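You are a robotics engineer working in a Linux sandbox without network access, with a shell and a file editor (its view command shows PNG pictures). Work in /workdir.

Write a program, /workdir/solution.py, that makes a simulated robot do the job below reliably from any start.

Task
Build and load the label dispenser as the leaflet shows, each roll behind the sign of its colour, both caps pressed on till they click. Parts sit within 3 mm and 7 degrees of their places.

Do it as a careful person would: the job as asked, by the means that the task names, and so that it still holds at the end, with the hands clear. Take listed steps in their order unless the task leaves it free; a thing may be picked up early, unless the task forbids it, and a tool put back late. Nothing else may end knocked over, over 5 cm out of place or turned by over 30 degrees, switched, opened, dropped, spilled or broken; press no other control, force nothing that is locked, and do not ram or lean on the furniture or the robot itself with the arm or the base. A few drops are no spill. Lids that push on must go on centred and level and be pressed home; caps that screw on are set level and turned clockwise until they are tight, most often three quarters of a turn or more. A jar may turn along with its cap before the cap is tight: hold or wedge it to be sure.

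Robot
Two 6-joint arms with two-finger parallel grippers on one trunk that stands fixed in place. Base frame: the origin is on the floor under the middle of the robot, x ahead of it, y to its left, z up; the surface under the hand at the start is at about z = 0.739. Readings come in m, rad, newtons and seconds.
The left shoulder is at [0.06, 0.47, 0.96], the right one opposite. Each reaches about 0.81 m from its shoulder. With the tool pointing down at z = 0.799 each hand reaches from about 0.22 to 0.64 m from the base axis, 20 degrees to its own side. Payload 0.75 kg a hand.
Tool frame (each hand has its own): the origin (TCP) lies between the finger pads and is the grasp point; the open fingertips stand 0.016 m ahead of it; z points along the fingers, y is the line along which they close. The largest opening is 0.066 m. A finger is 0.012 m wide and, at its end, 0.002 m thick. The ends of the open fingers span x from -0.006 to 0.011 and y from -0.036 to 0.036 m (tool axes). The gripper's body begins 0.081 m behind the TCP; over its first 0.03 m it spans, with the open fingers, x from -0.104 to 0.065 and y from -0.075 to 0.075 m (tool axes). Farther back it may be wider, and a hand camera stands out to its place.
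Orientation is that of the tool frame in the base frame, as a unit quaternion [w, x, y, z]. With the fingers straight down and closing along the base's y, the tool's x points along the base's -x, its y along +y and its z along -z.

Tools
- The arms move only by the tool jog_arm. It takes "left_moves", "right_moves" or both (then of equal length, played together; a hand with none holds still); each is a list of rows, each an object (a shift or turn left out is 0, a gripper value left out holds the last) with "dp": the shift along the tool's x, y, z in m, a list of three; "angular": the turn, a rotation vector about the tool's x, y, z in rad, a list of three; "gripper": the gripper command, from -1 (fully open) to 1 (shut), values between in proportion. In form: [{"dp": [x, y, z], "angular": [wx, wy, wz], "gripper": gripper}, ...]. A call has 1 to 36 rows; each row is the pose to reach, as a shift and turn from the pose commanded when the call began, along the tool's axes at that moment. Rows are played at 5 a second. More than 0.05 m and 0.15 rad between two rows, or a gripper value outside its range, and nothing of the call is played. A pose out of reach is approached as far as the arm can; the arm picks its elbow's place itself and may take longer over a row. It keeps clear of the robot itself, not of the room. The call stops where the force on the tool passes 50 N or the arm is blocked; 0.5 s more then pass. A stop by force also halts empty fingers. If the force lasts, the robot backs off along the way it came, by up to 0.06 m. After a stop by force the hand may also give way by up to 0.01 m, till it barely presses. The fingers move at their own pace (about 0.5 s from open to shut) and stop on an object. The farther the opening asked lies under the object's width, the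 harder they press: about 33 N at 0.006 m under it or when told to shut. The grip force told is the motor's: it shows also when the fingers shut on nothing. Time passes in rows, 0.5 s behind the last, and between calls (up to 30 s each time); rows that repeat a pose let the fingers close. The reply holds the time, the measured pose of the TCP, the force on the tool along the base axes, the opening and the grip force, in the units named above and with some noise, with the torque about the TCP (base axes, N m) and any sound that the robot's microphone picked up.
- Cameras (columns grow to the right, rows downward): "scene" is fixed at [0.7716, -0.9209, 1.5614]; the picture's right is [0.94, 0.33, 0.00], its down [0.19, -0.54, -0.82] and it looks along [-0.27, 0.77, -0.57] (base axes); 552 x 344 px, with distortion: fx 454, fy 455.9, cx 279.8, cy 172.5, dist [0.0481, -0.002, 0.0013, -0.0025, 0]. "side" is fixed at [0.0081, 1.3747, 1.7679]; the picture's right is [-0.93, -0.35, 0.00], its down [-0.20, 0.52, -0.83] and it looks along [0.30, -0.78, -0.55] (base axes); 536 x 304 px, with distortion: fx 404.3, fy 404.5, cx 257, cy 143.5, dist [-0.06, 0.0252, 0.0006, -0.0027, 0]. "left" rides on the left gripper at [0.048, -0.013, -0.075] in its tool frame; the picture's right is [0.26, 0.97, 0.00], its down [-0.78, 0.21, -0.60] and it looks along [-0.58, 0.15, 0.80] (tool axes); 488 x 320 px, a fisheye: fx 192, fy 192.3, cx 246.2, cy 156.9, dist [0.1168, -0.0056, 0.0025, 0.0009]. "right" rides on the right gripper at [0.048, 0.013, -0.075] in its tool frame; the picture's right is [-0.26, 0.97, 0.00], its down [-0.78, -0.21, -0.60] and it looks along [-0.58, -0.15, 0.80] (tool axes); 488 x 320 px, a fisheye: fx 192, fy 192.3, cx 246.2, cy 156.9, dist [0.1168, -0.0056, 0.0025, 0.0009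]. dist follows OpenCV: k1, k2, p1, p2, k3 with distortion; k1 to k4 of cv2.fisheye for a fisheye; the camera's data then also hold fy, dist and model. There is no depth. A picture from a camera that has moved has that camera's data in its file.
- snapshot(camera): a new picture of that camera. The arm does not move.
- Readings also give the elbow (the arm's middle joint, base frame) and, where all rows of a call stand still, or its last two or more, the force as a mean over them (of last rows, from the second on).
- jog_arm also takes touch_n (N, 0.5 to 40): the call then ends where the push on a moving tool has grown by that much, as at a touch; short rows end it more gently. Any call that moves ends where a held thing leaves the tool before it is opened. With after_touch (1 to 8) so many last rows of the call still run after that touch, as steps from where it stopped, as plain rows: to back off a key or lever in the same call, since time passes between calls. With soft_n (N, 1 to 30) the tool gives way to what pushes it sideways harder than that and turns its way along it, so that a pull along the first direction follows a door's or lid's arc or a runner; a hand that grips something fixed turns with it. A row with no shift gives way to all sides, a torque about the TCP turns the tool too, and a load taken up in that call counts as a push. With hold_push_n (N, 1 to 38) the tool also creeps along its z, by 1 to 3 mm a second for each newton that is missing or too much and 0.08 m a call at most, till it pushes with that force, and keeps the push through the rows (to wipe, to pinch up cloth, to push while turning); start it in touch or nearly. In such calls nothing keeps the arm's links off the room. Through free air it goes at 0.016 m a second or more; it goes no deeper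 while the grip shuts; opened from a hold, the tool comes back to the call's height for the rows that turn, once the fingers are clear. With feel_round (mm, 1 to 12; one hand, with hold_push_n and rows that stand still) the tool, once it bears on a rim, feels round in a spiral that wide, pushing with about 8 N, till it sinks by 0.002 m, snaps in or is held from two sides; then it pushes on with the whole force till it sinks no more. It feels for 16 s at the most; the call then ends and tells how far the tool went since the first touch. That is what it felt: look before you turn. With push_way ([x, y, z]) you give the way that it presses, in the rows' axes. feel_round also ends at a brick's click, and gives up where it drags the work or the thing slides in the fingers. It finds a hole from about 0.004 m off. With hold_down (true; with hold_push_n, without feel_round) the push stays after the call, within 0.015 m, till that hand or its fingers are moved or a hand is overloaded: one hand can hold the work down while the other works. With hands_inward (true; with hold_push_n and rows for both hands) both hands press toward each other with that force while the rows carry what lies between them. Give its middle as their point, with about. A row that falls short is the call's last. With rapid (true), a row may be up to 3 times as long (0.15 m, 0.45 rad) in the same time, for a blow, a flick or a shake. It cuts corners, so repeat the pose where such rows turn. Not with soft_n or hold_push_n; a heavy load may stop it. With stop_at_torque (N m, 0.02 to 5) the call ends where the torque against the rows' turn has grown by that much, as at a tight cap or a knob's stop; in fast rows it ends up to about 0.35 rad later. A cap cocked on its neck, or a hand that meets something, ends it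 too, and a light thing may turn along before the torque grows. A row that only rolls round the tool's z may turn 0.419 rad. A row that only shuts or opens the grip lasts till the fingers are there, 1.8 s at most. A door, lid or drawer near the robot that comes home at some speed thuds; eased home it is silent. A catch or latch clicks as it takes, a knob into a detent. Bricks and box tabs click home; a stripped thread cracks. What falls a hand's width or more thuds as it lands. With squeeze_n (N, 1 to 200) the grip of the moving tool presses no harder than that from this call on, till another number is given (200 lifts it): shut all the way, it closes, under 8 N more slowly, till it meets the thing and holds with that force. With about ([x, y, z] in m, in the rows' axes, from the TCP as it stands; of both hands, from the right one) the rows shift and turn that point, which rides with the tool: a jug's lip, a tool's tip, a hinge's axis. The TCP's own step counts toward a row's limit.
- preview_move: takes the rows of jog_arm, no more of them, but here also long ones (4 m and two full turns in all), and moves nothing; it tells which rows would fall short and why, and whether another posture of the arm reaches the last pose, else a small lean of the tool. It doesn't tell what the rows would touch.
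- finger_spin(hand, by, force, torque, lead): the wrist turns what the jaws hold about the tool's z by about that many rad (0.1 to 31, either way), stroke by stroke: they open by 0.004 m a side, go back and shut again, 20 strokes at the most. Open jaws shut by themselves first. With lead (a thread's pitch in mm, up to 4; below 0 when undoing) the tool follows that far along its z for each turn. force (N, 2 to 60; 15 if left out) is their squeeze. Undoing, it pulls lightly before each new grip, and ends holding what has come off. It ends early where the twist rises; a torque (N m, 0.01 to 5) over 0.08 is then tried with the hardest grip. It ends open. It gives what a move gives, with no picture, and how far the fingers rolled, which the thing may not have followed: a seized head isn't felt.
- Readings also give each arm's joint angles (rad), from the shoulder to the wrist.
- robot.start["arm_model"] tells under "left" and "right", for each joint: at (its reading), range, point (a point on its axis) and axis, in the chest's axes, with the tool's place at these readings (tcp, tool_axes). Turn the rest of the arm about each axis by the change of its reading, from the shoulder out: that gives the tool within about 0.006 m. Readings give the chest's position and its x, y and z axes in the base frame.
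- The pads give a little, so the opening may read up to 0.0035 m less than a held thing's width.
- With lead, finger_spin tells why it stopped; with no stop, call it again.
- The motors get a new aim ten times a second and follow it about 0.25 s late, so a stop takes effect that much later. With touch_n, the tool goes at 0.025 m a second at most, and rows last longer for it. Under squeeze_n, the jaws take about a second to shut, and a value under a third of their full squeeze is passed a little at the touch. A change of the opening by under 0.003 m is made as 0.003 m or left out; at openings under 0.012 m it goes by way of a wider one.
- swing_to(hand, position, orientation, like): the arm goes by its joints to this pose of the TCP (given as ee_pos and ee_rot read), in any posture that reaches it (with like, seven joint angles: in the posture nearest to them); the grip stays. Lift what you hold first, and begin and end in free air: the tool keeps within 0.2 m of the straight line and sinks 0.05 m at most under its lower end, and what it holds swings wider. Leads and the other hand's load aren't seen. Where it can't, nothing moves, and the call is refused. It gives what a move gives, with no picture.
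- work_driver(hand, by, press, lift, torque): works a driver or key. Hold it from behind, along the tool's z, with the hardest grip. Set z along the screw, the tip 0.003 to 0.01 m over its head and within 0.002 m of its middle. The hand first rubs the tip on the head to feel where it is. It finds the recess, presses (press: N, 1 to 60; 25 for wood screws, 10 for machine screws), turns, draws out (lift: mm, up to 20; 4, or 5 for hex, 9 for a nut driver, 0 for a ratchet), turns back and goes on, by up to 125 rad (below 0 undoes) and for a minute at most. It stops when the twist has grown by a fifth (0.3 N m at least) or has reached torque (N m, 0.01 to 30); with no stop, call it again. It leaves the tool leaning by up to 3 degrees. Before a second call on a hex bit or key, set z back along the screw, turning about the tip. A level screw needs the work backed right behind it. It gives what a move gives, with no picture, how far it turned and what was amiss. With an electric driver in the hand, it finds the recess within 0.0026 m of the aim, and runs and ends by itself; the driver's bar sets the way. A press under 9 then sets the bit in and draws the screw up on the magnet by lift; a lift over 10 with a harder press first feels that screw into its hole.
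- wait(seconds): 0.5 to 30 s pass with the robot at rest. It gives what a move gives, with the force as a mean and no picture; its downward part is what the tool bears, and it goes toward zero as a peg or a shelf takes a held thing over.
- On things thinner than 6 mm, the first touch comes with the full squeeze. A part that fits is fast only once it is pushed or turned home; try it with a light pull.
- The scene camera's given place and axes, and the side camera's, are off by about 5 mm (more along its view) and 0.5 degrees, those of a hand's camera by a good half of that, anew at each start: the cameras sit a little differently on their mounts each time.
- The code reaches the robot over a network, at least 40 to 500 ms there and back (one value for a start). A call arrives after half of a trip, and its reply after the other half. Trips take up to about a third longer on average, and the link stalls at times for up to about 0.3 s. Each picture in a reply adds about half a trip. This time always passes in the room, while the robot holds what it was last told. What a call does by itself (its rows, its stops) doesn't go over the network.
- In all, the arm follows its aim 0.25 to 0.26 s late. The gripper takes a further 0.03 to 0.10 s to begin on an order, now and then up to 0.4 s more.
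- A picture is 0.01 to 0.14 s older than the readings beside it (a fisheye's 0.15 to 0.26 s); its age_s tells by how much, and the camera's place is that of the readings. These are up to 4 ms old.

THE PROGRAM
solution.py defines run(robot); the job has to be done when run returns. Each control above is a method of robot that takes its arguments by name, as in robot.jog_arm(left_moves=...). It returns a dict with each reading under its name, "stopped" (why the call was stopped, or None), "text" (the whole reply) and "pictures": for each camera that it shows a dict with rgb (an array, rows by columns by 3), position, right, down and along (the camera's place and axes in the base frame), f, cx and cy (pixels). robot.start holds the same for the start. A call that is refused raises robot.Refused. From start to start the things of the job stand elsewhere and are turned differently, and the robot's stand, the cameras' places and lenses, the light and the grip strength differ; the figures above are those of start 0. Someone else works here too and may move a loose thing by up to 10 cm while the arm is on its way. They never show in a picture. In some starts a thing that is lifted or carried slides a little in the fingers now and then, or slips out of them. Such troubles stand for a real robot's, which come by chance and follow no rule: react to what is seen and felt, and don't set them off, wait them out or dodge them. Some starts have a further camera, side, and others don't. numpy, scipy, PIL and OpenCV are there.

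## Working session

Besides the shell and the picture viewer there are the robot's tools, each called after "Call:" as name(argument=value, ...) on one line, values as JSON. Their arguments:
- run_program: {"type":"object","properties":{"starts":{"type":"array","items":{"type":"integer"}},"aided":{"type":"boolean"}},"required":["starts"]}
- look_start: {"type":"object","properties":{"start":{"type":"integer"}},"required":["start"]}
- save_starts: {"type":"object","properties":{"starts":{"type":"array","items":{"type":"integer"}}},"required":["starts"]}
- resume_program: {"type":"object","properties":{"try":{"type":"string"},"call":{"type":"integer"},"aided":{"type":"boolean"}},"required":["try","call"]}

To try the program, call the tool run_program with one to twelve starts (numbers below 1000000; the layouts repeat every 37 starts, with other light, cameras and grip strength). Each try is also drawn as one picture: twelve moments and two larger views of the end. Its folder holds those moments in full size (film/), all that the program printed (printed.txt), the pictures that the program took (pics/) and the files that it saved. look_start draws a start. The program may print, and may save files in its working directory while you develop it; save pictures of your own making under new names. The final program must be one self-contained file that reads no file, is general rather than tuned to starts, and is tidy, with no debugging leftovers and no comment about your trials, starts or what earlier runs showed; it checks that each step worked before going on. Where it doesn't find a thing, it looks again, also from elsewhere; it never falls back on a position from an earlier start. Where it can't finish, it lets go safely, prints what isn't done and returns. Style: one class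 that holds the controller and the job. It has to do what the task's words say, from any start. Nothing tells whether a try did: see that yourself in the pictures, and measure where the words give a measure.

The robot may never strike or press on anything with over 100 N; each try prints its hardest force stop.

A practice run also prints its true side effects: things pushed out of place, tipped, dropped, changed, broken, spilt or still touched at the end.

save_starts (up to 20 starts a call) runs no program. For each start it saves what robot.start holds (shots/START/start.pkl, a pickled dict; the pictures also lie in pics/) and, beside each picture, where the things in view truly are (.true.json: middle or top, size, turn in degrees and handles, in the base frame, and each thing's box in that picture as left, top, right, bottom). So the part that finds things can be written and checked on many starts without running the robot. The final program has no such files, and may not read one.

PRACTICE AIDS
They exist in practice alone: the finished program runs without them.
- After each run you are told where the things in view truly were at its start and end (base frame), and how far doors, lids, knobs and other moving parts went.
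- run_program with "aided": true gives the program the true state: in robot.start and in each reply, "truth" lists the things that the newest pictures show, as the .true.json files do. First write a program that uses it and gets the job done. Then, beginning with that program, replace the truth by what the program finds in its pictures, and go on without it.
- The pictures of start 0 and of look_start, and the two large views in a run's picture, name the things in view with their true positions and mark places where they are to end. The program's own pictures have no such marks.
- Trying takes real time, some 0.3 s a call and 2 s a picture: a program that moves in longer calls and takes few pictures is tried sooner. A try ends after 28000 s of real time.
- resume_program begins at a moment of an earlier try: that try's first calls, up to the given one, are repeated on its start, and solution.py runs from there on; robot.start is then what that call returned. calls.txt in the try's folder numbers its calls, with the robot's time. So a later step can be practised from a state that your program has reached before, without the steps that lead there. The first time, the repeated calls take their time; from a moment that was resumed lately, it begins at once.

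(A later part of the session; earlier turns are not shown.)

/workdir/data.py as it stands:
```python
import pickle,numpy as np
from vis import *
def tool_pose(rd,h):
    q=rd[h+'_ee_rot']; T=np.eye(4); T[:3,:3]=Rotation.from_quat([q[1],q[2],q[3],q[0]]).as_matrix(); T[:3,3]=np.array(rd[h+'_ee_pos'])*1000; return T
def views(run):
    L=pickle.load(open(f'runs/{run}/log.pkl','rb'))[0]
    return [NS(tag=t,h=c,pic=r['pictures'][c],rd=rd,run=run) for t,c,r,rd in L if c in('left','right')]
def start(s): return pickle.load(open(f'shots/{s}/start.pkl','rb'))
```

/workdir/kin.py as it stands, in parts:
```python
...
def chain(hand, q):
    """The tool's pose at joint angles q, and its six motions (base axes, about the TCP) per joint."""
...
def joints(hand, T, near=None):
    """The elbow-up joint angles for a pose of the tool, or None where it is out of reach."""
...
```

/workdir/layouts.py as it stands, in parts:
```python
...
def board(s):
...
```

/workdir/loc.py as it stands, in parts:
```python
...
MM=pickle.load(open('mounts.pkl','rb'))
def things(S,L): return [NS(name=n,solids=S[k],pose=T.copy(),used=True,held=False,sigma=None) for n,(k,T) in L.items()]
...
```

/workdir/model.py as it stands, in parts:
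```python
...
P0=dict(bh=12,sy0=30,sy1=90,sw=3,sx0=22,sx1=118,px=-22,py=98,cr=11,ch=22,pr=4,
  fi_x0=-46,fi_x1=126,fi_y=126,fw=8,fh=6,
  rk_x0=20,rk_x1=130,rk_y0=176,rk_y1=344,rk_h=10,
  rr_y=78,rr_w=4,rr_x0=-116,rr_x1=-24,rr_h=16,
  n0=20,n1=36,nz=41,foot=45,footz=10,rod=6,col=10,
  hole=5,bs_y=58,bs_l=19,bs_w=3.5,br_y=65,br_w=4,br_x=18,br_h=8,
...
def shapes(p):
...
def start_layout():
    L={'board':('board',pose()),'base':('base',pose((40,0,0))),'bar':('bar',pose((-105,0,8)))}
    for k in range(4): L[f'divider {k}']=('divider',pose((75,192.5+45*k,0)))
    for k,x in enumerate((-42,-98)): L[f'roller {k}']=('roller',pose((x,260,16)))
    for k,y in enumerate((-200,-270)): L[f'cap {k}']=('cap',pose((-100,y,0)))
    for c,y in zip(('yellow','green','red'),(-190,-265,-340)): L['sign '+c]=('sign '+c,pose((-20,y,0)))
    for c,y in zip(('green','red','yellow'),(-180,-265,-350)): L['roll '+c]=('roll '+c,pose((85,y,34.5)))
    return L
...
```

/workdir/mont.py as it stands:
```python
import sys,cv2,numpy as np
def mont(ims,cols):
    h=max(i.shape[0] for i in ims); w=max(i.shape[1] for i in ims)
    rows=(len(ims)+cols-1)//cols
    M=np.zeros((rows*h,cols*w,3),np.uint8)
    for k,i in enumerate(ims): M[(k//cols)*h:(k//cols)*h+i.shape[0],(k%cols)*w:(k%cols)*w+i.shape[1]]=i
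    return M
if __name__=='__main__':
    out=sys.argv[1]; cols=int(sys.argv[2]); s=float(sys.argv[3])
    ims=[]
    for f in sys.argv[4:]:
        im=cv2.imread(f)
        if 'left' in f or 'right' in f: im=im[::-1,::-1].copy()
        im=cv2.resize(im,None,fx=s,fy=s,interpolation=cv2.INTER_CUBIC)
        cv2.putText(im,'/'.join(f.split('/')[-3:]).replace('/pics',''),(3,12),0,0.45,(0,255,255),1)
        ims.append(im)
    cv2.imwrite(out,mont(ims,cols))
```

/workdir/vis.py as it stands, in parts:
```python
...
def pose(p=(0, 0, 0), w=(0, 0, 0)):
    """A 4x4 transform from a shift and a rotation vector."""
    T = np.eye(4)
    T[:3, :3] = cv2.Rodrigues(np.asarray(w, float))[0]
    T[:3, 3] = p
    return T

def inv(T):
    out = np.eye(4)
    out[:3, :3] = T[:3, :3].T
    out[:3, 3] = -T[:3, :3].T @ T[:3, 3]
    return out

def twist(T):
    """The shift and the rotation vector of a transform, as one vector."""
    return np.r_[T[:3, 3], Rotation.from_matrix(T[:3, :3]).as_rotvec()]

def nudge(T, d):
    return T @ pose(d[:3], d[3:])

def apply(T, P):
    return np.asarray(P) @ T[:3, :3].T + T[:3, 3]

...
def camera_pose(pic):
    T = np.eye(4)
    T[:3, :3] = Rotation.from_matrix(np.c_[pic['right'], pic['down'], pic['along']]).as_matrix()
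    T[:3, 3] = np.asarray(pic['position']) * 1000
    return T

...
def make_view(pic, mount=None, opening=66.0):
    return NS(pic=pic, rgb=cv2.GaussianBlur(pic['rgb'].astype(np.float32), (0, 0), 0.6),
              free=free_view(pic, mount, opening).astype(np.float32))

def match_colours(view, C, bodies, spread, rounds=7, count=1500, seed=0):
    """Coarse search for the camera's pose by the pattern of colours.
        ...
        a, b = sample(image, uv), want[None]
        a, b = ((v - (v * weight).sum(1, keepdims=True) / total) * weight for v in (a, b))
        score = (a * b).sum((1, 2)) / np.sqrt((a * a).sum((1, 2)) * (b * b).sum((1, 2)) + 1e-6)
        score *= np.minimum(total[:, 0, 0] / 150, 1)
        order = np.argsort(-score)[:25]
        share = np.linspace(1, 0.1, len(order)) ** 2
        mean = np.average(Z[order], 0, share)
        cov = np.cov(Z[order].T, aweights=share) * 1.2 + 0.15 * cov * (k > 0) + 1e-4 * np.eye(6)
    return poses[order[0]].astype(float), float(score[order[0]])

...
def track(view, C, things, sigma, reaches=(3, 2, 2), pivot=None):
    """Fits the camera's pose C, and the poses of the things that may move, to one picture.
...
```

```bash
cd /workdir && cat > an3.py <<'EOF'
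from loc import *
from kin import *
import json
P=dict(P0); P.update(json.load(open('P.json'))); P['rod']=6; S=shapes(P)
log,st=pickle.load(open('runs/006_start5/log.pkl','rb'))
c,a=board(5); W=pose(c*1000,(0,0,a)); E={}
def dj(h,q,T):
    F,J=chain(h,q); d=np.r_[T[:3,3]-F[:3,3],twist(T@inv(F))[3:]]
    return np.linalg.solve(J,d)
for e in log:
    h=e['h']; T=tool_pose(e['rd'],h); e['q']=np.array(e['rd'][h+'_joint angles'])[[0,1,3,4,5,6]]; e['qc']=joints(h,e['cmd'])
    e['T']=T
    e['tau']=chain(h,e['q'])[1].T@np.r_[np.array(e['rd'][h+'_wrist_force'])/1000,e['rd'][h+'_ft_torque']]
    if 'pic' in e:
        M=MM[(5,h)]; T=camera_pose(e['pic'])@inv(inv(tool_pose(st,h))@camera_pose(st['pictures'][h])); C0=inv(W)@T@M; view=make_view(e['pic'],M,66); Th=things(S,start_layout())
        if h not in E: C=match_colours(view,C0,[(t.solids,t.pose) for t in Th],lambda z:nudge(C0,z*[8,8,8,.06,.06,.06]))[0]
        else: C=C0@E[h]
        C,cov=track(view,C,Th,[4,4,4,.03,.03,.03],(10,3,2,2)); E[h]=inv(C0)@C
        e['true']=W@C@inv(M); e['Tc']=T; e['match']=view.debug[1].mean()
        e['err']=np.r_[e['true'][:3,3]-T[:3,3],1000*twist(e['true']@inv(T))[3:]]
        del e['pic']
pickle.dump(log,open('an3.pkl','wb'))
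EOF
python3 an3.py && cat > an3b.py <<'EOF'
from kin import *
import pickle
np.set_printoptions(suppress=True,linewidth=200,precision=2)
log=pickle.load(open('an3.pkl','rb'))
for h in ('left','right'):
    L=[e for e in log if e['h']==h]
    e=L[-3]; print(h,'fk err',twist(inv(chain(h,e['q'])[0])@e['T']),e['q'])
    for e in L:
        if e['tag']=='wait': print('wait',(e['qc']-e['q'])*1000,e['tau'],e['rd'][h+'_ee_pos'])
    for j in range(6):
        K=[e for e in L if e['tag']==f'j{j}']; q0=K[-1]['qc'][j]
        print(j,'cmd',np.round(np.array([e['qc'][j]-q0 for e in K])*1000).astype(int))
        print(j,'q  ',np.round(np.array([e['q'][j]-q0 for e in K])*1000).astype(int))
        if h=='left': print('  tau',np.array([e['tau'][j] for e in K]).round(1))
        for e in K:
            if 'err' in e: print('     err',e['err'].round(1),round(e['match'],2))
EOF
python3 an3b.py
```

```text
/workdir/an3.py:19: RuntimeWarning: Mean of empty slice.
  e['true']=W@C@inv(M); e['Tc']=T; e['match']=view.debug[1].mean()
numpy/_core/_methods.py:144: RuntimeWarning: invalid value encountered in scalar divide
  ret = ret.dtype.type(ret / rcount)
Traceback (most recent call last):
  File "/workdir/an3.py", line 20, in <module>
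    e['err']=np.r_[e['true'][:3,3]-T[:3,3],1000*twist(e['true']@inv(T))[3:]]
                                                ~~~~~^^^^^^^^^^^^^^^^^^
  File "/workdir/vis.py", line 21, in twist
    return np.r_[T[:3, 3], Rotation.from_matrix(T[:3, :3]).as_rotvec()]
                           ~~~~~~~~~~~~~~~~~~~~^^^^^^^^^^^
  File "scipy/spatial/transform/_rotation.pyx", line 1143, in scipy.spatial.transform._rotation.Rotation.from_matrix
ValueError: Non-positive determinant (left-handed or null coordinate frame) in rotation matrix 0: [[1.07e+20 1.43e+19 1.83e+19]
 [1.58e+19 2.12e+18 2.72e+18]
 [1.78e+19 2.38e+18 3.06e+18]].
python3.13: can't open file '/workdir/an3b.py': [Errno 2] No such file or directory
```

```bash
cd /workdir && python3 - <<'EOF'
s=open('vis.py').read()
s=s.replace('''def inv(T):
    out = np.eye(4)
    out[:3, :3] = T[:3, :3].T
    out[:3, 3] = -T[:3, :3].T @ T[:3, 3]
    return out
''','''inv = np.linalg.inv
''')
s=s.replace("return poses[order[0]].astype(float), float(score[order[0]])","return spread(Z[order[0]]), float(score[order[0]])")
open('vis.py','w').write(s)
EOF
cat > an3b.py <<'EOF'
from kin import *
import pickle
np.set_printoptions(suppress=True,linewidth=200,precision=2)
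log=pickle.load(open('an3.pkl','rb'))
for h in ('left','right'):
    L=[e for e in log if e['h']==h]
    e=L[-3]; print(h,'fk err',twist(inv(chain(h,e['q'])[0])@e['T']),e['q'])
    for e in L:
        if e['tag']=='wait': print('wait',(e['qc']-e['q'])*1000,e['tau'],e['rd'][h+'_ee_pos'])
    for j in range(6):
        K=[e for e in L if e['tag']==f'j{j}']; q0=K[-1]['qc'][j]
        print(j,'cmd',np.round(np.array([e['qc'][j]-q0 for e in K])*1000).astype(int))
        print(j,'q  ',np.round(np.array([e['q'][j]-q0 for e in K])*1000).astype(int))
        if h=='left': print('  tau',np.array([e['tau'][j] for e in K]).round(1))
        for e in K:
            if 'err' in e: print('     err',e['err'].round(1),round(e['match'],2))
EOF
python3 an3.py && python3 an3b.py
```

```text
left fk err [ 0.51  0.66  0.14  0.    0.   -0.  ] [ 0.92  0.59  1.46 -0.44  0.91  1.17]
wait [  0.34   1.38  16.69 -12.67 -21.52  20.6 ] [ 0.01 -1.71 -1.43 -0.19 -0.19  0.03] [0.4366, 0.0891, 0.873]
wait [  0.34   1.38  16.69 -12.67 -21.52  20.6 ] [-0.3  -2.07 -1.47 -0.32 -0.06  0.01] [0.4366, 0.0891, 0.873]
wait [  0.34   1.38  16.69 -12.67 -21.52  20.6 ] [-0.12 -1.99 -1.37 -0.25 -0.03  0.01] [0.4366, 0.0891, 0.873]
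0 cmd [ 20  15  10   5   0  -5 -10 -20 -15 -10  -5   0   5  10  20   0]
0 q   [ 17  17  12   7   5  -3  -9 -17 -17 -14  -7  -2   4   7  19   0]
  tau [-0.   0.1  0.4  0.8  0.2  0.   0.4  0.5  0.1 -0.6  0.1  0.2 -0.2 -0.  -0.3  0.8]
     err [ -2.2  -0.5   0.5 -14.    3.3  -5.7] 0.84
     err [ -2.6  -0.4   0.7 -14.1   3.1  -5.8] 0.84
     err [ -2.3  -0.5   0.8 -14.3   1.2  -5.7] 0.85
     err [ -2.2  -0.5   0.7 -14.6   2.8  -5.9] 0.85
     err [ -2.3  -0.5   0.5 -14.4   3.6  -5.8] 0.84
     err [ -2.4  -0.5   0.6 -14.4   2.5  -6. ] 0.85
1 cmd [ 25  19  12   6   0  -6 -13 -25 -19 -13  -6   0   6  12  25   0]
1 q   [21 21 21 21 21 21 14  4  4  4  4  4  4  9 23 23]
  tau [-2.2 -0.5 -0.2  1.2  2.   1.6  2.2  2.1  0.8  1.8  0.5 -0.1 -1.7 -1.8 -1.3  1.7]
     err [ -2.3  -0.2   0.5 -14.3   3.4  -5.1] 0.84
     err [ -2.4  -0.3   0.7 -14.5   3.1  -5. ] 0.83
     err [ -2.2  -0.5   0.6 -14.4   3.1  -5.7] 0.84
     err [ -2.2  -0.5   0.5 -14.4   2.8  -5.8] 0.85
     err [ -2.1  -0.5   0.6 -14.5   3.1  -5.2] 0.83
     err [ -2.1  -0.5   0.7 -14.4   3.9  -5.1] 0.84
2 cmd [ 30  23  15   8   0  -7 -15 -30 -22 -15  -7   0   8  15  30   0]
2 q   [ 20  20  15   9  -1  -5 -19 -36 -33 -26 -13  -6  -5   6  23  -3]
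  tau [-3.   0.6  1.6  1.3  1.5  1.3  1.1 -0.6 -3.  -1.2 -3.4 -3.4 -1.5 -3.1 -3.   1.5]
     err [ -2.5  -0.6   0.5 -14.3   1.2  -4.2] 0.8
     err [ -2.3  -0.5   0.6 -14.5   2.1  -4.2] 0.79
     err [ -2.3   0.2   0.7 -12.4   1.5  -4.7] 0.86
     err [ -2.3  -0.5   0.5 -14.9   3.5  -5.2] 0.84
     err [ -2.3  -0.5   0.2 -14.4   1.6  -4.4] 0.8
     err [ -1.9   0.2   0.7 -12.1   0.4  -5.6] 0.81
3 cmd [ 50  38  25  12   0 -13 -25 -50 -37 -25 -13   0  12  25  50   0]
3 q   [ 58  46  32  22   9  -3 -17 -36 -34 -15  -3  11  23  25  62  16]
  tau [ 0.1  0.2  0.1  0.2  0.1  0.3  0.1  0.4 -0.   0.2  0.2  0.2 -0.   0.  -0.1  0.3]
     err [ -1.9  -0.4   0.9 -13.4  -3.1  -5.1] 0.79
     err [ -2.3  -0.3   0.4 -14.4   3.   -5.1] 0.83
     err [ -2.5  -0.5   0.5 -13.9   4.2  -5.6] 0.85
     err [ -2.5  -0.4   0.4 -14.6   3.5  -4.7] 0.83
     err [ -2.3  -0.4   0.7 -14.6  -1.5  -4. ] 0.78
     err [ -2.2  -0.5   0.6 -14.4   3.   -4.7] 0.81
4 cmd [ 50  37  25  12   0 -12 -25 -50 -37 -25 -12   0  12  25  50   0]
4 q   [ 59  55  43  31  17   1 -11 -32 -34 -13  -2   6  20  34  55  17]
  tau [-2.  -0.8 -0.8 -0.7 -0.7 -1.2 -0.9 -0.9 -2.2  0.1 -0.6 -0.6 -0.9  0.2 -1.3 -1.2]
     err [ -2.2  -0.5   0.4 -14.6   3.4  -3.6] 0.78
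     err [ -2.3  -0.3   0.5 -13.9   4.1  -4.8] 0.83
     err [ -2.3  -0.3   0.9 -14.3   3.2  -5.2] 0.85
     err [ -2.3  -0.4   0.5 -14.5   2.7  -4.9] 0.82
     err [ -2.3  -0.5   0.4 -14.4   1.9  -3.8] 0.79
     err [ -2.   -0.1   0.6 -14.7   2.9  -4.2] 0.79
5 cmd [ 60  45  30  15   0 -15 -30 -60 -45 -30 -15   0  15  30  60   0]
5 q   [ 38  38  26   8  -4 -25 -39 -67 -61 -49 -39 -20  -6   7  43 -11]
  tau [-0.1  0.1  0.   0.   0.1 -0.1  0.1  0.  -0.1 -0.1 -0.1 -0.1 -0.1 -0.1  0.   0. ]
     err [ -2.3  -0.3   0.8 -14.8   3.   -4.8] 0.79
     err [ -2.3  -0.3   0.6 -14.4   3.2  -5.3] 0.82
     err [ -2.3  -0.4   0.7 -14.2   2.4  -4.6] 0.81
     err [ -2.1  -0.5   0.6 -14.7   3.6  -5. ] 0.83
     err [ -2.2  -0.4   0.4 -14.7   3.8  -5.4] 0.8
     err [ -2.1  -0.5   0.7 -14.7   3.7  -5. ] 0.83
right fk err [-0.75 -0.51 -0.41 -0.   -0.    0.  ] [ 0.92  0.61  1.43 -0.43  0.91  1.18]
wait [ -0.88  -8.92   7.63  -7.13 -16.21  12.16] [ 0.62 -1.16 -2.61 -0.18 -1.31  0.03] [0.4377, -0.0817, 0.8651]
wait [ -0.88  -8.92   7.63  -7.13 -16.21  12.16] [ 0.31 -1.77 -3.06 -0.31 -1.38  0.03] [0.4377, -0.0817, 0.8651]
wait [ -0.88  -8.92   7.63  -7.13 -16.21  12.16] [ 0.2  -0.94 -2.16 -0.19 -1.04  0.05] [0.4376, -0.0817, 0.8651]
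0 cmd [ 20  15  10   5   0  -5 -10 -20 -15 -10  -5   0   5  10  20   0]
0 q   [ 20  18  13   8   4   2  -6 -17 -15 -12  -8  -3   1   8  18   1]
     err [  1.9  -6.5   1.    1.9  23.6 -65.1] 0.78
     err [  1.4  -6.5   0.6   2.1  22.1 -66.1] 0.76
     err [  2.   -6.3   0.8   1.4  23.1 -64.8] 0.79
1 cmd [ 25  19  12   6   0  -6 -12 -25 -19 -12  -6   0   6  12  25   0]
1 q   [23 23 23 23 23 20 13  0  0  0  0  0  2 11 20 20]
     err [  2.   -6.2   0.9   1.   23.6 -66.2] 0.76
     err [  1.7  -6.5   0.9   2.3  24.1 -66.6] 0.76
     err [  1.6  -6.3   1.    1.5  24.4 -66.8] 0.75
2 cmd [ 30  23  15   8   0  -7 -15 -30 -22 -15  -7   0   8  15  30   0]
2 q   [ 31  29  20  18   6   3 -13 -22 -22 -18  -8  -3   8  11  31   8]
     err [  1.9  -6.3   0.9   0.2  16.9 -66.8] 0.78
     err [  1.4  -6.3   0.8   1.9  24.3 -66.7] 0.76
     err [  1.9  -6.3   1.   -0.2  16.6 -66.5] 0.78
3 cmd [ 50  37  25  13   0 -13 -25 -50 -38 -25 -13   0  13  25  50   0]
3 q   [ 52  49  37  26   9  -5 -11 -37 -31 -21 -12  -2  19  28  54   9]
     err [  2.1  -6.5   0.9  -1.9  22.4 -65.2] 0.77
     err [  1.8  -6.3   0.8   2.5  21.9 -67.3] 0.77
     err [  1.6  -6.3   0.8  -0.5  25.4 -65.5] 0.78
4 cmd [ 50  37  25  12   0 -12 -25 -50 -37 -25 -12   0  12  25  50   0]
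4 q   [ 56  54  36  24  14   5 -11 -33 -28 -19 -12   5  23  31  59  23]
     err [  1.9  -6.3   1.2   0.8  23.5 -67.5] 0.76
     err [  1.9  -6.4   0.8   2.   26.  -65.4] 0.78
     err [  1.8  -6.5   1.1   0.4  22.9 -67.5] 0.76
5 cmd [ 60  45  30  15   0 -15 -30 -60 -45 -30 -15   0  15  30  60   0]
5 q   [ 43  37  22   6 -12 -27 -41 -67 -59 -50 -29 -17  -3  20  43  -8]
     err [  1.9  -6.3   1.    1.3  26.5 -67.9] 0.76
     err [  1.8  -6.4   0.9   0.9  23.4 -66.1] 0.77
     err [  1.8  -6.4   1.    1.5  26.7 -68. ] 0.77
```

```bash
cd /workdir && cat > an3c.py <<'EOF'
from kin import *
import pickle
np.set_printoptions(suppress=True,linewidth=200,precision=1)
log=pickle.load(open('an3.pkl','rb'))
L=[e for e in log if e['h']=='left']
def dj(h,q,T):
    F,J=chain(h,q); d=np.r_[T[:3,3]-F[:3,3],twist(T@inv(F))[3:]]
    return np.linalg.solve(J,d)
for e in L[3:60]:
    print(e['tag'],e['rd']['t'],((e['qc']-e['q'])*1000).round(),((e['q']-L[3]['q'])*1000).round(),(dj('left',e['q'],e['T'])*1000).round(1))
print(L[10]['rd']['text'])
EOF
python3 an3c.py; head -20 runs/006_start5/calls.txt; tail -3 runs/006_start5/calls.txt; ls -la --time-style=full-iso runs/006_start5 runs/006_start5/pics | head -30
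```

```text
wait 14.1 [  0.   1.  17. -13. -22.  21.] [0. 0. 0. 0. 0. 0.] [-0.5 -1.8  2.2 -2.2 -1.2  1.6]
wait 17.8 [  0.   1.  17. -13. -22.  21.] [0. 0. 0. 0. 0. 0.] [-0.5 -1.8  2.2 -2.2 -1.2  1.6]
j0 18.9 [  3.  -2.  17. -13. -22.  20.] [17.  3.  0.  0.  0.  1.] [ 1.2 -1.7  1.3 -1.6 -0.5  0.7]
j0 20.3 [ -2.  -2.  17. -13. -22.  20.] [17.  3.  0.  0.  0.  1.] [ 1.3 -1.6  1.8 -1.8 -1.   1.2]
j0 21.4 [ -2.  -2.  12. -13. -15.  16.] [12.  3.  5.  0. -7.  5.] [-1.  -1.3  2.1  0.3 -1.3 -0.6]
j0 22.5 [ -2.  -2.  12. -13. -13.  16.] [ 7.  3.  5.  0. -9.  5.] [-0.6 -1.5  3.1  0.3 -0.6  1.3]
j0 23.6 [ -5.  -2.  10. -11. -15.  18.] [ 5.  3.  7. -2. -7.  3.] [-0.6 -1.3  1.6  0.7 -0.8 -0.1]
j0 25.0 [ -2.  -2.  10. -13. -15.  18.] [-3.  3.  7.  0. -7.  3.] [ 0.3 -0.9  0.9 -1.7  0.5  2.9]
j0 26.1 [ -1.  -2.  10. -15. -13.  21.] [-9.  3.  7.  2. -9.  0.] [-1.3 -1.4  2.2  0.6 -1.8 -1. ]
j0 27.2 [ -3.  -2.   6.  -9. -12.  14.] [-17.   3.  11.  -4. -10.   7.] [-1.3 -1.3  2.2 -0.7 -3.6 -0.4]
j0 28.6 [  2.  -2.   6. -13. -13.  18.] [-17.   3.  11.   0.  -9.   3.] [-1.2 -2.   2.2 -0.  -2.3  0.5]
j0 29.7 [  4.  -2.   6. -13. -13.  14.] [-14.   3.  11.   0.  -9.   7.] [ 1.  -1.7  1.8 -1.  -0.2  1.7]
j0 30.8 [  2.  -2.   6.  -9. -13.  14.] [-7.  3. 11. -4. -9.  7.] [-0.5 -1.2  1.8  0.3 -1.   0.9]
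j0 31.9 [  2.  -2.   6.  -9. -13.  14.] [-2.  3. 11. -4. -9.  7.] [ 0.  -0.9  0.9 -0.2  0.9  2.1]
j0 33.2 [  1.  -2.   6.  -9. -13.  14.] [ 4.  3. 11. -4. -9.  7.] [-1.1 -1.6  2.2  0.2 -0.7  1. ]
j0 34.3 [  3.  -2.   6. -13. -13.  16.] [ 7.  3. 11.  0. -9.  5.] [-1.  -1.8  2.7 -0.8 -1.6  0.6]
j0 35.5 [  1.  -2.   6.  -6. -13.  13.] [19.  3. 11. -7. -9.  8.] [ 0.1 -1.1  1.8  0.3 -0.3  1.4]
j0 36.8 [  0.  -2.   6.  -8. -13.  13.] [ 0.  3. 11. -5. -9.  8.] [ 0.8 -2.3  3.7 -1.1 -2.6  1.7]
j1 38.2 [  0.   4.   5.  -8. -12.  13.] [  0.  22.  12.  -5. -10.   8.] [ 1.  -0.8  3.4 -1.5 -2.3  1.9]
j1 39.6 [  0.  -2.   5. -11. -12.  13.] [  0.  22.  12.  -2. -10.   8.] [ 0.7 -0.9  3.7 -1.5 -3.2  2.2]
j1 40.6 [  0.  -8.   5.  -8. -15.  11.] [ 0. 22. 12. -5. -7. 10.] [ 0.9 -0.6  2.8 -1.3 -0.2  0.7]
j1 41.7 [  0. -14.   5.  -6. -15.  11.] [ 0. 22. 12. -7. -7. 10.] [ 0.7 -1.1  3.7  0.6 -0.7  0.7]
j1 42.8 [  0. -21.   5. -13. -17.  13.] [ 0. 22. 12.  0. -5.  8.] [ 0.1 -1.   4.1 -0.6 -3.1  1.1]
j1 44.2 [  0. -27.   5. -11. -15.  14.] [ 0. 22. 12. -2. -7.  7.] [ 0.9 -0.5  2.8 -1.5  0.7  1.9]
j1 45.3 [  0. -26.   5.  -9. -15.  11.] [ 0. 15. 12. -4. -7. 10.] [ 1.  -0.3  1.  -1.4  1.3  2.6]
j1 46.4 [  0. -29.   5.  -9. -17.  14.] [ 0.  5. 12. -4. -5.  7.] [ 0.5 -0.8  0.8  0.8  1.5 -0.5]
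j1 47.7 [  0. -22.   5.  -8. -13.  14.] [ 0.  5. 12. -5. -9.  7.] [ 1.2 -1.2  2.1 -2.5  1.   1.6]
j1 48.9 [  0. -16.   5. -11. -13.  16.] [ 0.  5. 12. -2. -9.  5.] [ 0.7 -0.8  1.1  0.8  1.3 -0.5]
j1 49.9 [  0. -10.   5.  -8. -13.  14.] [ 0.  5. 12. -5. -9.  7.] [ 1.2 -0.8  1.4 -2.4  1.3  1.4]
j1 51.0 [  0.  -4.   5.  -9. -13.  13.] [ 0.  5. 12. -4. -9.  8.] [ 0.6 -2.2  3.6  0.5 -2.1  0.6]
j1 52.4 [  0.   3.   5.  -9. -10.  13.] [  0.   5.  12.  -4. -12.   8.] [ 0.7 -1.5  2.4  1.6 -0.3  0.2]
j1 53.5 [  0.   4.   5. -11. -10.  13.] [  0.  10.  12.  -2. -12.   8.] [ 0.6 -2.1  3.1 -1.1 -0.9 -0.6]
j1 54.6 [  0.   2.   5. -13. -12.  14.] [  0.  24.  12.   0. -10.   7.] [ 0.2 -1.4  2.3  0.8 -0.4 -2.3]
j1 56.0 [  0. -23.   5.  -9. -12.  14.] [  0.  24.  12.  -4. -10.   7.] [ 0.6 -0.9  1.7  1.5  0.9 -0.4]
j2 57.3 [  0. -23.  10. -11. -12.  14.] [  0.  24.  37.  -2. -10.   7.] [-0.1 -2.9  4.4 -0.  -3.5 -0. ]
j2 58.7 [  0. -23.   2.  -9. -15.  14.] [ 0. 24. 37. -4. -7.  7.] [ 0.2 -2.2  3.2  0.1 -2.4  0.5]
j2 59.8 [  0. -23.  -0.  -8. -15.  13.] [ 0. 24. 32. -5. -7.  8.] [ 1.1 -1.9  2.9 -1.5 -0.5  2.7]
j2 60.9 [  0. -23.  -2. -13. -15.  14.] [ 0. 24. 26.  0. -7.  7.] [ 1.  -1.   2.1 -1.3 -0.1  1.5]
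j2 62.0 [  0. -23.   1. -13. -15.  14.] [ 0. 24. 16.  0. -7.  7.] [ 1.  -1.1  1.  -1.2  0.7  1.4]
j2 63.4 [  0. -23.  -3. -11. -15.  14.] [ 0. 24. 12. -2. -7.  7.] [ 0.8 -1.3  2.4 -1.8 -0.2  2.4]
j2 64.5 [  0. -23.   4. -11. -17.  14.] [ 0. 24. -2. -2. -5.  7.] [ 0.8 -2.1  4.4 -2.4 -2.5  2.5]
j2 65.6 [  0. -23.   6. -13. -20.  18.] [  0.  24. -19.   0.  -2.   3.] [ 0.9 -2.2  3.6 -2.2 -3.3  1.8]
j2 67.0 [  0. -23.  10. -11. -15.  20.] [  0.  24. -16.  -2.  -7.   1.] [ 0.6 -2.2  5.5 -1.3 -3.5  2. ]
j2 68.1 [  0. -23.  11. -16. -13.  21.] [ 0. 24. -9.  3. -9.  0.] [ 1.  -1.8  2.9 -2.7  0.4  1.8]
j2 69.2 [  0. -23.   5. -16. -10.  21.] [  0.  24.   4.   3. -12.   0.] [ 0.7 -1.3  1.8 -2.7 -0.6  2.4]
j2 70.3 [  0. -23.   6. -11.  -8.  20.] [  0.  24.  11.  -2. -14.   1.] [ 1.  -1.3  2.2 -0.7  0.6  2.8]
j2 71.7 [  0. -23.  12.  -6. -15.  11.] [ 0. 24. 12. -7. -7. 10.] [-0.  -0.7  2.4  0.2 -1.5  2.6]
j2 72.8 [  0. -23.   9. -11. -13.  18.] [ 0. 24. 23. -2. -9.  3.] [ 0.9 -1.4  1.2 -1.6  1.4  2. ]
j2 73.9 [  0. -23.   7.  -9. -12.  18.] [  0.  24.  40.  -4. -10.   3.] [ 1.1 -0.8  1.9 -1.7 -0.8  3.1]
j2 75.4 [  0. -23.   3.  -9. -17.  16.] [ 0. 24. 14. -4. -5.  5.] [ 0.4 -0.7  1.1  0.5  0.1 -0.6]
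j3 76.8 [  0. -23.   3.  -8. -17.  20.] [ 0. 24. 14. 45. -5.  1.] [ 0.4 -2.   3.5 -2.1 -3.1  2.8]
j3 78.1 [  0. -23.   3.  -8. -17.  11.] [ 0. 24. 14. 33. -5. 10.] [ 0.5 -2.   3.6 -0.9 -4.3  2.2]
j3 79.2 [  0. -23.   3.  -7. -13.   9.] [ 0. 24. 14. 19. -9. 12.] [ 0.8 -2.3  3.5 -2.3 -2.6  1.4]
j3 80.3 [  0. -23.   3.  -9. -15.  14.] [ 0. 24. 14.  9. -7.  7.] [ 0.3 -2.2  2.6  0.2 -0.   0.9]
j3 81.4 [  0. -23.   3.  -9. -15.  14.] [ 0. 24. 14. -4. -7.  7.] [ 0.9 -1.   0.6 -0.8  0.8  0.8]
j3 82.8 [  0. -23.   3.  -9. -13.  14.] [  0.  24.  14. -16.  -9.   7.] [ 0.6 -1.7  2.1 -2.3  0.4  2.6]
j3 83.9 [  0. -23.   3.  -8. -13.  14.] [  0.  24.  14. -30.  -9.   7.] [ 0.6 -1.4  1.7  0.8 -0.6  0.7]
t: 25.0
left_ee_pos: [0.4365, 0.0906, 0.8693]
left_ee_rot: [0.212, -0.008, 0.977, 0.005]
left_wrist_force: [0.7, -0.9, 1.2]
left_ft_torque: [0.15, -0.02, 0.04]
left_gripper_width: 0.0661
left_gripper_force: 0.1
left_joint angles: [0.915, 0.567, 0.0, 1.452, -0.438, 0.911, 1.164]
left_elbow: [0.189, 0.3021, 1.1809]
right_ee_pos: [0.3523, -0.3415, 0.9789]
right_ee_rot: [-0.01, -0.009, 1.0, -0.005]
right_wrist_force: [8.3, 5.5, 1.6]
right_ft_torque: [-0.06, 0.29, -0.04]
right_gripper_width: 0.0661
right_gripper_force: 0.1
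right_joint angles: [0.414, -0.077, 0.0, 1.934, 0.0, 1.307, 0.396]
right_elbow: [0.0928, -0.455, 1.2639]
left joints allow a turn about the tool's z of: [4.189, -1.745]
chest position: [-0.0001, 0.0, 0.96]
chest axes: [[1.0, 0.0, 0.0], [0.0, 1.0, 0.0], [0.0, 0.0, 1.0]]
1 2.5 s jog_arm
2 4.4 s jog_arm
3 6.3 s jog_arm
4 6.5 s snapshot
5 10.2 s wait
6 14.1 s wait
7 17.8 s wait
8 18.9 s jog_arm
9 19.1 s snapshot
10 20.3 s jog_arm
11 21.4 s jog_arm
12 22.5 s jog_arm
13 23.6 s jog_arm
14 23.8 s snapshot
15 25.0 s jog_arm
16 26.1 s jog_arm
17 27.2 s jog_arm
18 27.4 s snapshot
19 28.6 s jog_arm
20 29.7 s jog_arm
260 263.9 s snapshot
261 265.1 s jog_arm
262 266.9 s jog_arm
runs/006_start5:
total 29344
drwxr-xr-x 4 agent agent     4096 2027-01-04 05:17:01.692625636 +0000 .
drwxr-xr-x 6 agent agent     4096 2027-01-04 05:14:09.084618356 +0000 ..
-rw-r--r-- 1 agent agent     5066 1970-01-01 00:00:00.000000000 +0000 calls.txt
drwxr-xr-x 2 agent agent     4096 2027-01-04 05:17:01.676625636 +0000 film
-rw-r--r-- 1 agent agent  1333707 1970-01-01 00:00:00.000000000 +0000 film.png
-rw-r--r-- 1 agent agent 28681504 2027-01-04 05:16:54.592625337 +0000 log.pkl
drwxr-xr-x 2 agent agent     4096 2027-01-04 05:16:53.135831630 +0000 pics
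-rw-r--r-- 1 agent agent        0 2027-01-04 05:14:09.373015038 +0000 printed.txt
-rw-r--r-- 1 agent agent     1966 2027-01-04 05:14:09.088192944 +0000 solution.py

runs/006_start5/pics:
total 12324
drwxr-xr-x 2 agent agent   4096 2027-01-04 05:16:53.135831630 +0000 .
drwxr-xr-x 4 agent agent   4096 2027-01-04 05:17:01.692625636 +0000 ..
-rw-r--r-- 1 agent agent    271 1970-01-01 00:00:00.000000000 +0000 000_left.json
-rw-r--r-- 1 agent agent 199814 1970-01-01 00:00:00.000000000 +0000 000_left.png
-rw-r--r-- 1 agent agent    277 1970-01-01 00:00:00.000000000 +0000 000_right.json
-rw-r--r-- 1 agent agent 210655 1970-01-01 00:00:00.000000000 +0000 000_right.png
-rw-r--r-- 1 agent agent    276 1970-01-01 00:00:00.000000000 +0000 000_scene.json
-rw-r--r-- 1 agent agent 302318 1970-01-01 00:00:00.000000000 +0000 000_scene.png
-rw-r--r-- 1 agent agent    277 1970-01-01 00:00:00.000000000 +0000 000_side.json
-rw-r--r-- 1 agent agent 264608 1970-01-01 00:00:00.000000000 +0000 000_side.png
-rw-r--r-- 1 agent agent    274 1970-01-01 00:00:00.000000000 +0000 005_left.json
-rw-r--r-- 1 agent agent 193737 1970-01-01 00:00:00.000000000 +0000 005_left.png
-rw-r--r-- 1 agent agent    274 1970-01-01 00:00:00.000000000 +0000 011_left.json
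-rw-r--r-- 1 agent agent 197994 1970-01-01 00:00:00.000000000 +0000 011_left.png
-rw-r--r-- 1 agent agent    272 1970-01-01 00:00:00.000000000 +0000 017_left.json
-rw-r--r-- 1 agent agent 196035 1970-01-01 00:00:00.000000000 +0000 017_left.png
```

```bash
cd /workdir && cat > an3c.py <<'EOF'
from kin import *
import pickle
np.set_printoptions(suppress=True,linewidth=200,precision=1)
log=pickle.load(open('an3.pkl','rb'))
L=[e for e in log if e['h']=='left']
for e in L[3:38]:
    q=joints('left',e['T'])
    print(e['tag'],((e['qc']-q)*1000).round(),((q-joints('left',L[3]['T']))*1000).round(),(e['T']-L[3]['T'])[:3,3], (e['T']-e['cmd'])[:3,3])
EOF
python3 an3c.py; cat runs/006_start5/pics/005_left.json
```

```text
wait [  1.   3.  14. -10. -20.  19.] [0. 0. 0. 0. 0. 0.] [0. 0. 0.] [ 0.4 -0.4  5. ]
wait [  1.   3.  14. -10. -20.  19.] [0. 0. 0. 0. 0. 0.] [0. 0. 0.] [ 0.4 -0.4  5. ]
j0 [  2.   0.  15. -11. -21.  19.] [19.  3. -1.  1.  1.  0.] [-7.3 -6.9 -1.4] [0.8 0.1 3.6]
j0 [ -3.  -0.  15. -11. -20.  18.] [19.  3. -0.  0.  0.  1.] [-7.4 -6.9 -1.6] [-1.3 -1.7  3.4]
j0 [ -1.  -0.  10. -13. -13.  16.] [11.  3.  5.  2. -7.  3.] [-5.3 -4.3 -3.3] [-1.1 -1.   1.7]
j0 [ -1.  -0.   9. -13. -12.  14.] [ 7.  3.  6.  3. -8.  5.] [-3.6 -2.6 -3.5] [-1.3 -1.1  1.5]
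j0 [ -4.  -0.   8. -11. -14.  18.] [ 5.  3.  6.  1. -7.  1.] [-2.9 -1.3 -3.7] [-2.5 -1.7  1.3]
j0 [ -2.  -1.   9. -11. -15.  15.] [-2.  4.  6.  0. -5.  4.] [-0.1  1.5 -3.7] [-1.6 -0.8  1.3]
j0 [  1.  -0.   7. -15. -11.  22.] [-10.   3.   7.   5. -10.  -3.] [ 2.3  3.6 -4. ] [-1.1 -0.6  1. ]
j0 [-1. -0.  3. -8. -8. 14.] [-18.   3.  11.  -3. -12.   5.] [ 5.7  7.6 -4.8] [-1.5 -0.4  0.2]
j0 [  4.   0.   3. -13. -10.  17.] [-18.   3.  11.   2. -10.   2.] [ 4.9  7.6 -4.8] [-0.4  1.5  0.2]
j0 [  3.   0.   4. -12. -12.  12.] [-13.   3.  11.   1.  -8.   7.] [ 3.   6.  -4.8] [-0.4  1.8  0.2]
j0 [  3.  -0.   4.  -9. -12.  13.] [-7.  4. 11. -2. -9.  6.] [ 1.3  4.  -4.9] [-0.2  1.7  0.1]
j0 [  2.  -1.   5.  -8. -13.  12.] [-1.  4. 10. -2. -7.  7.] [-0.7  2.1 -4.8] [-0.3  1.7  0.2]
j0 [  2.  -0.   4.  -9. -12.  13.] [ 3.  3. 11. -2. -8.  6.] [-2.7  0.2 -4.8] [-0.4  1.7  0.2]
j0 [  4.   0.   3. -12. -11.  15.] [ 7.  3. 11.  1. -9.  4.] [-4.3 -1.2 -5. ] [-0.1  2.1  0. ]
j0 [  1.  -1.   4.  -6. -12.  11.] [20.  4. 11. -5. -8.  8.] [-8.5 -5.6 -4.8] [-0.4  1.4  0.2]
j0 [ -0.   1.   2.  -7. -10.  11.] [  1.   2.  12.  -4. -10.   8.] [-1.7  1.1 -4.7] [-1.3  0.7  0.3]
j1 [-1.  5.  1. -6. -9. 11.] [  1.  23.  13.  -4. -11.   8.] [ -3.    2.7 -15.7] [-1.1  0.3  2.5]
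j1 [-0. -1.  1. -9. -8. 10.] [  1.  23.  13.  -1. -12.   9.] [ -3.3   2.5 -15.9] [-1.8  0.6 -1. ]
j1 [ -1.  -8.   2.  -6. -14.  10.] [ 1. 23. 13. -4. -6.  9.] [ -3.3   3.5 -15.8] [-2.2  2.1 -4.2]
j1 [ -0. -13.   1.  -6. -14.  10.] [ 1. 23. 13. -4. -6.  9.] [ -3.3   3.7 -15.8] [-2.6  2.8 -7.5]
j1 [  0. -20.   1. -12. -13.  12.] [ 1. 23. 14.  2. -7.  7.] [ -3.9   3.6 -16.3] [ -3.5   3.2 -11.3]
j1 [ -1. -26.   2.  -9. -15.  12.] [ 1. 23. 13. -1. -5.  7.] [ -3.7   3.5 -16. ] [ -3.7   3.5 -14.3]
j1 [ -1. -26.   4.  -7. -16.   8.] [ 2. 16. 11. -3. -4. 11.] [ -2.8   2.7 -11.8] [ -3.1   3.2 -13.4]
j1 [ -0. -28.   4.  -9. -18.  14.] [ 1.  6. 11. -1. -2.  5.] [-2.4  2.3 -6.4] [ -3.3   3.6 -14.7]
j1 [ -1. -21.   3.  -5. -14.  12.] [ 2.  6. 12. -5. -7.  7.] [-2.   1.8 -6.2] [ -2.6   2.7 -11.2]
j1 [ -0. -15.   4. -11. -14.  16.] [ 1.  6. 11.  1. -7.  3.] [-2.5  1.4 -6.5] [-2.8  1.9 -8.1]
j1 [ -1.  -9.   3.  -5. -14.  12.] [ 2.  6. 11. -5. -6.  7.] [-1.9  1.7 -6.2] [-1.9  1.7 -4.5]
j1 [ -0.  -1.   1.  -9. -10.  12.] [  1.   5.  13.  -1. -10.   7.] [-2.3  1.5 -6.3] [-1.9  1.1 -1.3]
j1 [ -0.   4.   2. -10.  -9.  12.] [  1.   5.  12.  -0. -11.   7.] [-2.2  0.9 -6.3] [-1.5  0.   2. ]
j1 [ -0.   6.   2. -10.  -9.  13.] [  1.  10.  13.  -1. -12.   6.] [-2.4  1.4 -8.8] [-1.3  0.   2.8]
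j1 [  0.   4.   2. -13. -11.  16.] [ 1. 24. 12.  3. -9.  3.] [ -3.7   2.7 -16.6] [-1.8  0.3  1.6]
j1 [ -0. -22.   3. -10. -12.  14.] [ 1. 25. 11. -0. -8.  5.] [ -3.4   2.9 -16.5] [ -3.    2.5 -11.5]
j2 [  0. -20.   5. -11.  -8.  14.] [  0.  23.  39.   0. -12.   5.] [ -8.2   9.3 -23.9] [-2.   1.3 -9.5]
{"position": [0.3614, 0.0758, 0.9207], "right": [-0.2465, 0.9637, -0.1031], "down": [0.4539, 0.2087, 0.8662], "along": [0.8563, 0.1667, -0.489], "f": 192.0, "cx": 246.2, "cy": 156.9, "fy": 192.3, "dist": [0.1168, -0.0056, 0.0025, 0.0009], "model": "fisheye", "age_s": 0.193}
```

```bash
cd /workdir && cat > kin.py <<'EOF'
from vis import *
# ---------------------------------------------------------------- the arms
SHOULDER = np.array([60.0, -470.0, 960.0])
MIRROR = np.diag([1.0, -1.0, 1.0, 1.0])
LIMITS = np.array([(-1.5, 2.6), (-1.7, 1.2), (0.04, 3.0), (-3.0, 3.0), (0.2, 2.15), (-3.0, 3.0)])
LINKS = [((0, 0, 0), 2), ((0, 0, 0), 1), ((60, 0, 300), 1), ((0, 0, 0), 2), ((0, 0, 300), 1), ((0, 0, 0), 2)]
UPPER, FORE, HAND = np.hypot(60, 300), 300.0, 199.7

def chain(hand, q):
    """The tool's pose at joint angles q, and its six motions (base axes, about the TCP) per joint."""
    T, axes, points = pose(SHOULDER), [], []
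    for (shift, axis), angle in zip(LINKS, q):
        T = T @ pose(shift, angle * np.eye(3)[axis])
        axes.append(T[:3, axis])
        points.append(T[:3, 3])
    T = T @ pose((0, 0, HAND))
    J = np.c_[np.cross(axes, T[:3, 3] - points), axes].T
    if hand == 'left':
        return MIRROR @ T @ MIRROR, J * np.array([1, -1, 1, -1, 1, -1])[:, None]
    return T, J

def joints(hand, T):
    """The elbow-up joint angles for poses of the tool, and the span from the shoulder to the wrist."""
    if hand == 'left':
        T = MIRROR @ T @ MIRROR
    x, y, z = np.moveaxis(T[..., :3, 3] - HAND * T[..., :3, 2] - SHOULDER, -1, 0)
    span = np.sqrt(x * x + y * y + z * z)
    lean, waist = np.arccos(z / span), np.arctan2(y, x)
    a = lean - np.arccos(np.clip((UPPER ** 2 + span ** 2 - FORE ** 2) / (2 * UPPER * span), -1, 1))
    b = lean + np.arccos(np.clip((FORE ** 2 + span ** 2 - UPPER ** 2) / (2 * FORE * span), -1, 1))
    shoulder = a - np.arctan2(60, 300)
    R = Rotation.from_euler('yz', np.stack([b, waist], -1)).inv().as_matrix() @ T[..., :3, :3]
    return np.stack([waist, shoulder, b - shoulder, np.arctan2(R[..., 1, 2], R[..., 0, 2]),
                     np.arccos(np.clip(R[..., 2, 2], -1, 1)), np.arctan2(R[..., 2, 1], -R[..., 2, 0])], -1), span
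EOF
cat > exp4.py <<'EOF'
import sys; sys.path.insert(0,'/workdir')
from kin import *
from data import tool_pose
import pickle
DOWN=pose(w=(0,np.pi,0))
def run(robot):
    st=NS(last=robot.start); log=[]; cmd={}
    rng=np.random.default_rng(1)
    def note(tag,h): log.append(dict(tag=tag,h=h,cmd=cmd[h],rd={k:v for k,v in st.last.items() if k not in('truth','pictures')}))
    def swing(h,T):
        q=Rotation.from_matrix(T[:3,:3]).as_quat()
        t=st.last['t']; st.last=robot.swing_to(hand=h,position=(T[:3,3]/1000).tolist(),orientation=[q[3],q[0],q[1],q[2]]); cmd[h]=T; note('swing',h)
        print('swing',h,round(st.last['t']-t,1),twist(inv(T)@tool_pose(st.last,h)).round(3),st.last['text'].split('chest axes')[1][55:])
    def play(h,Ts,tag,g=None,**kw):
        rows=[]
        for T in Ts:
            d=twist(inv(cmd[h])@T); rows.append(dict(dp=(d[:3]/1000).tolist(),angular=d[3:].tolist()))
            if g is not None: rows[-1]['gripper']=g
        st.last=robot.jog_arm(**{h+'_moves':rows},**kw); cmd[h]=Ts[-1]; note(tag,h)
        if st.last['stopped']: print(tag,st.last['stopped'])
    def go(h,T,tag='go',**kw):
        a,b=joints(h,cmd[h])[0],joints(h,T)[0]
        for n in range(1,30):
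            Ts=[chain(h,a+(b-a)*i/n)[0] for i in range(n+1)]
            D=np.array([twist(inv(p)@r) for p,r in zip(Ts,Ts[1:])])
            if np.linalg.norm(D[:,:3],axis=1).max()<35 and np.linalg.norm(D[:,3:],axis=1).max()<.12: break
        play(h,Ts[1:]+[T]*3,tag,**kw)
    def snap(h): log[-1]['pic']=robot.snapshot(camera=h)['pictures'][h]
    g=[t for t in robot.start['truth'] if t['name']=='guide bar'][0]
    a=np.radians(g['yaw']+90); W=pose(np.array(g['centre'])*1000,(0,0,a))@pose((105,0,-14))
    park={h:pose((300,s*420,980))@DOWN for h,s in(('left',1),('right',-1))}
    for h in park: swing(h,park[h])
    swing('left',park['left'])
    for h,s in (('left',1),('right',-1)):
        n=0
        while n<14:
            T=W@pose((rng.uniform(-110,60),s*rng.uniform(-60,300),rng.uniform(130,170)),(-s*rng.uniform(-.1,.6),-rng.uniform(-.1,.8),0))@pose(w=(0,0,s*rng.uniform(-1.3,1.3)))@DOWN
            q,span=joints(h,T)
            if span>590 or (q<LIMITS[:,0]+.2).any() or (q>LIMITS[:,1]-.1).any() or T[2,2]>-.65: continue
            n+=1; go(h,T); snap(h)
            A=np.array([.012,.045,.025,.02,.02,.03])
            for f,tag in ((1,'+'),(0,'down'),(-1,'-'),(0,'up')): play(h,[chain(h,q+A*f)[0]]*3,tag)
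        for rx,ry in ((0,0),(-s*.25,-.4)):
            R=pose(w=(rx,ry,0))@DOWN
            at=lambda z: W@pose((-75,s*160,z))@R
            go(h,at(130),g=1); go(h,at(40)); snap(h)
            for z in range(26,-70,-6):
                play(h,[at(z)]*3,'press')
                F=np.array(st.last[h+'_wrist_force'])
                print(h,z,apply(inv(W),tool_pose(st.last,h)[:3,3]).round(1),F)
                if z%18==2: snap(h)
                if F[2]>33 or st.last['stopped']: break
            snap(h); go(h,at(40)); snap(h); go(h,at(130),g=-1)
        go(h,park[h])
    pickle.dump((log,robot.start),open('log.pkl','wb'))
EOF
cp exp4.py solution.py; python3 - <<'EOF'
from layouts import *
import json
for s in (0,1,2,3,9,16):
    c,a=board(s); R=np.array([[np.cos(a),-np.sin(a)],[np.sin(a),np.cos(a)]])
    for t in things(s):
        if t['name'] not in('divider plate','lane sign') and 'roll' not in t['name'] and 'cap' not in t['name']: print(s,t['name'],((np.array(t['centre'][:2])-c[:2])@R*1000).round(),round((t['centre'][2]-c[2])*1000),t['size'],t['yaw'])
EOF
```

```text
0 guide bar [-105.   -0.] 14 [0.22, 0.024, 0.012] -87.0
0 dispenser kit board [0. 0.] 2 [0.78, 0.3, 0.028] -87.0
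1 guide bar [-105.   -0.] 14 [0.22, 0.024, 0.012] -95.0
1 dispenser kit board [0. 0.] 2 [0.78, 0.3, 0.028] -95.0
2 guide bar [-105.   -0.] 14 [0.22, 0.024, 0.012] -86.0
2 dispenser kit board [0. 0.] 2 [0.78, 0.3, 0.028] -86.0
3 guide bar [-105.    0.] 14 [0.22, 0.024, 0.012] -94.0
3 dispenser base [39. -0.] 24 [0.25, 0.17, 0.049] -94.0
9 guide bar [-105.   -0.] 14 [0.22, 0.024, 0.012] -91.0
9 dispenser base [40. -0.] 24 [0.25, 0.17, 0.049] -91.0
16 guide bar [-105.    0.] 14 [0.22, 0.024, 0.012] -83.0
16 dispenser base [40.  0.] 24 [0.25, 0.17, 0.049] -83.0
```

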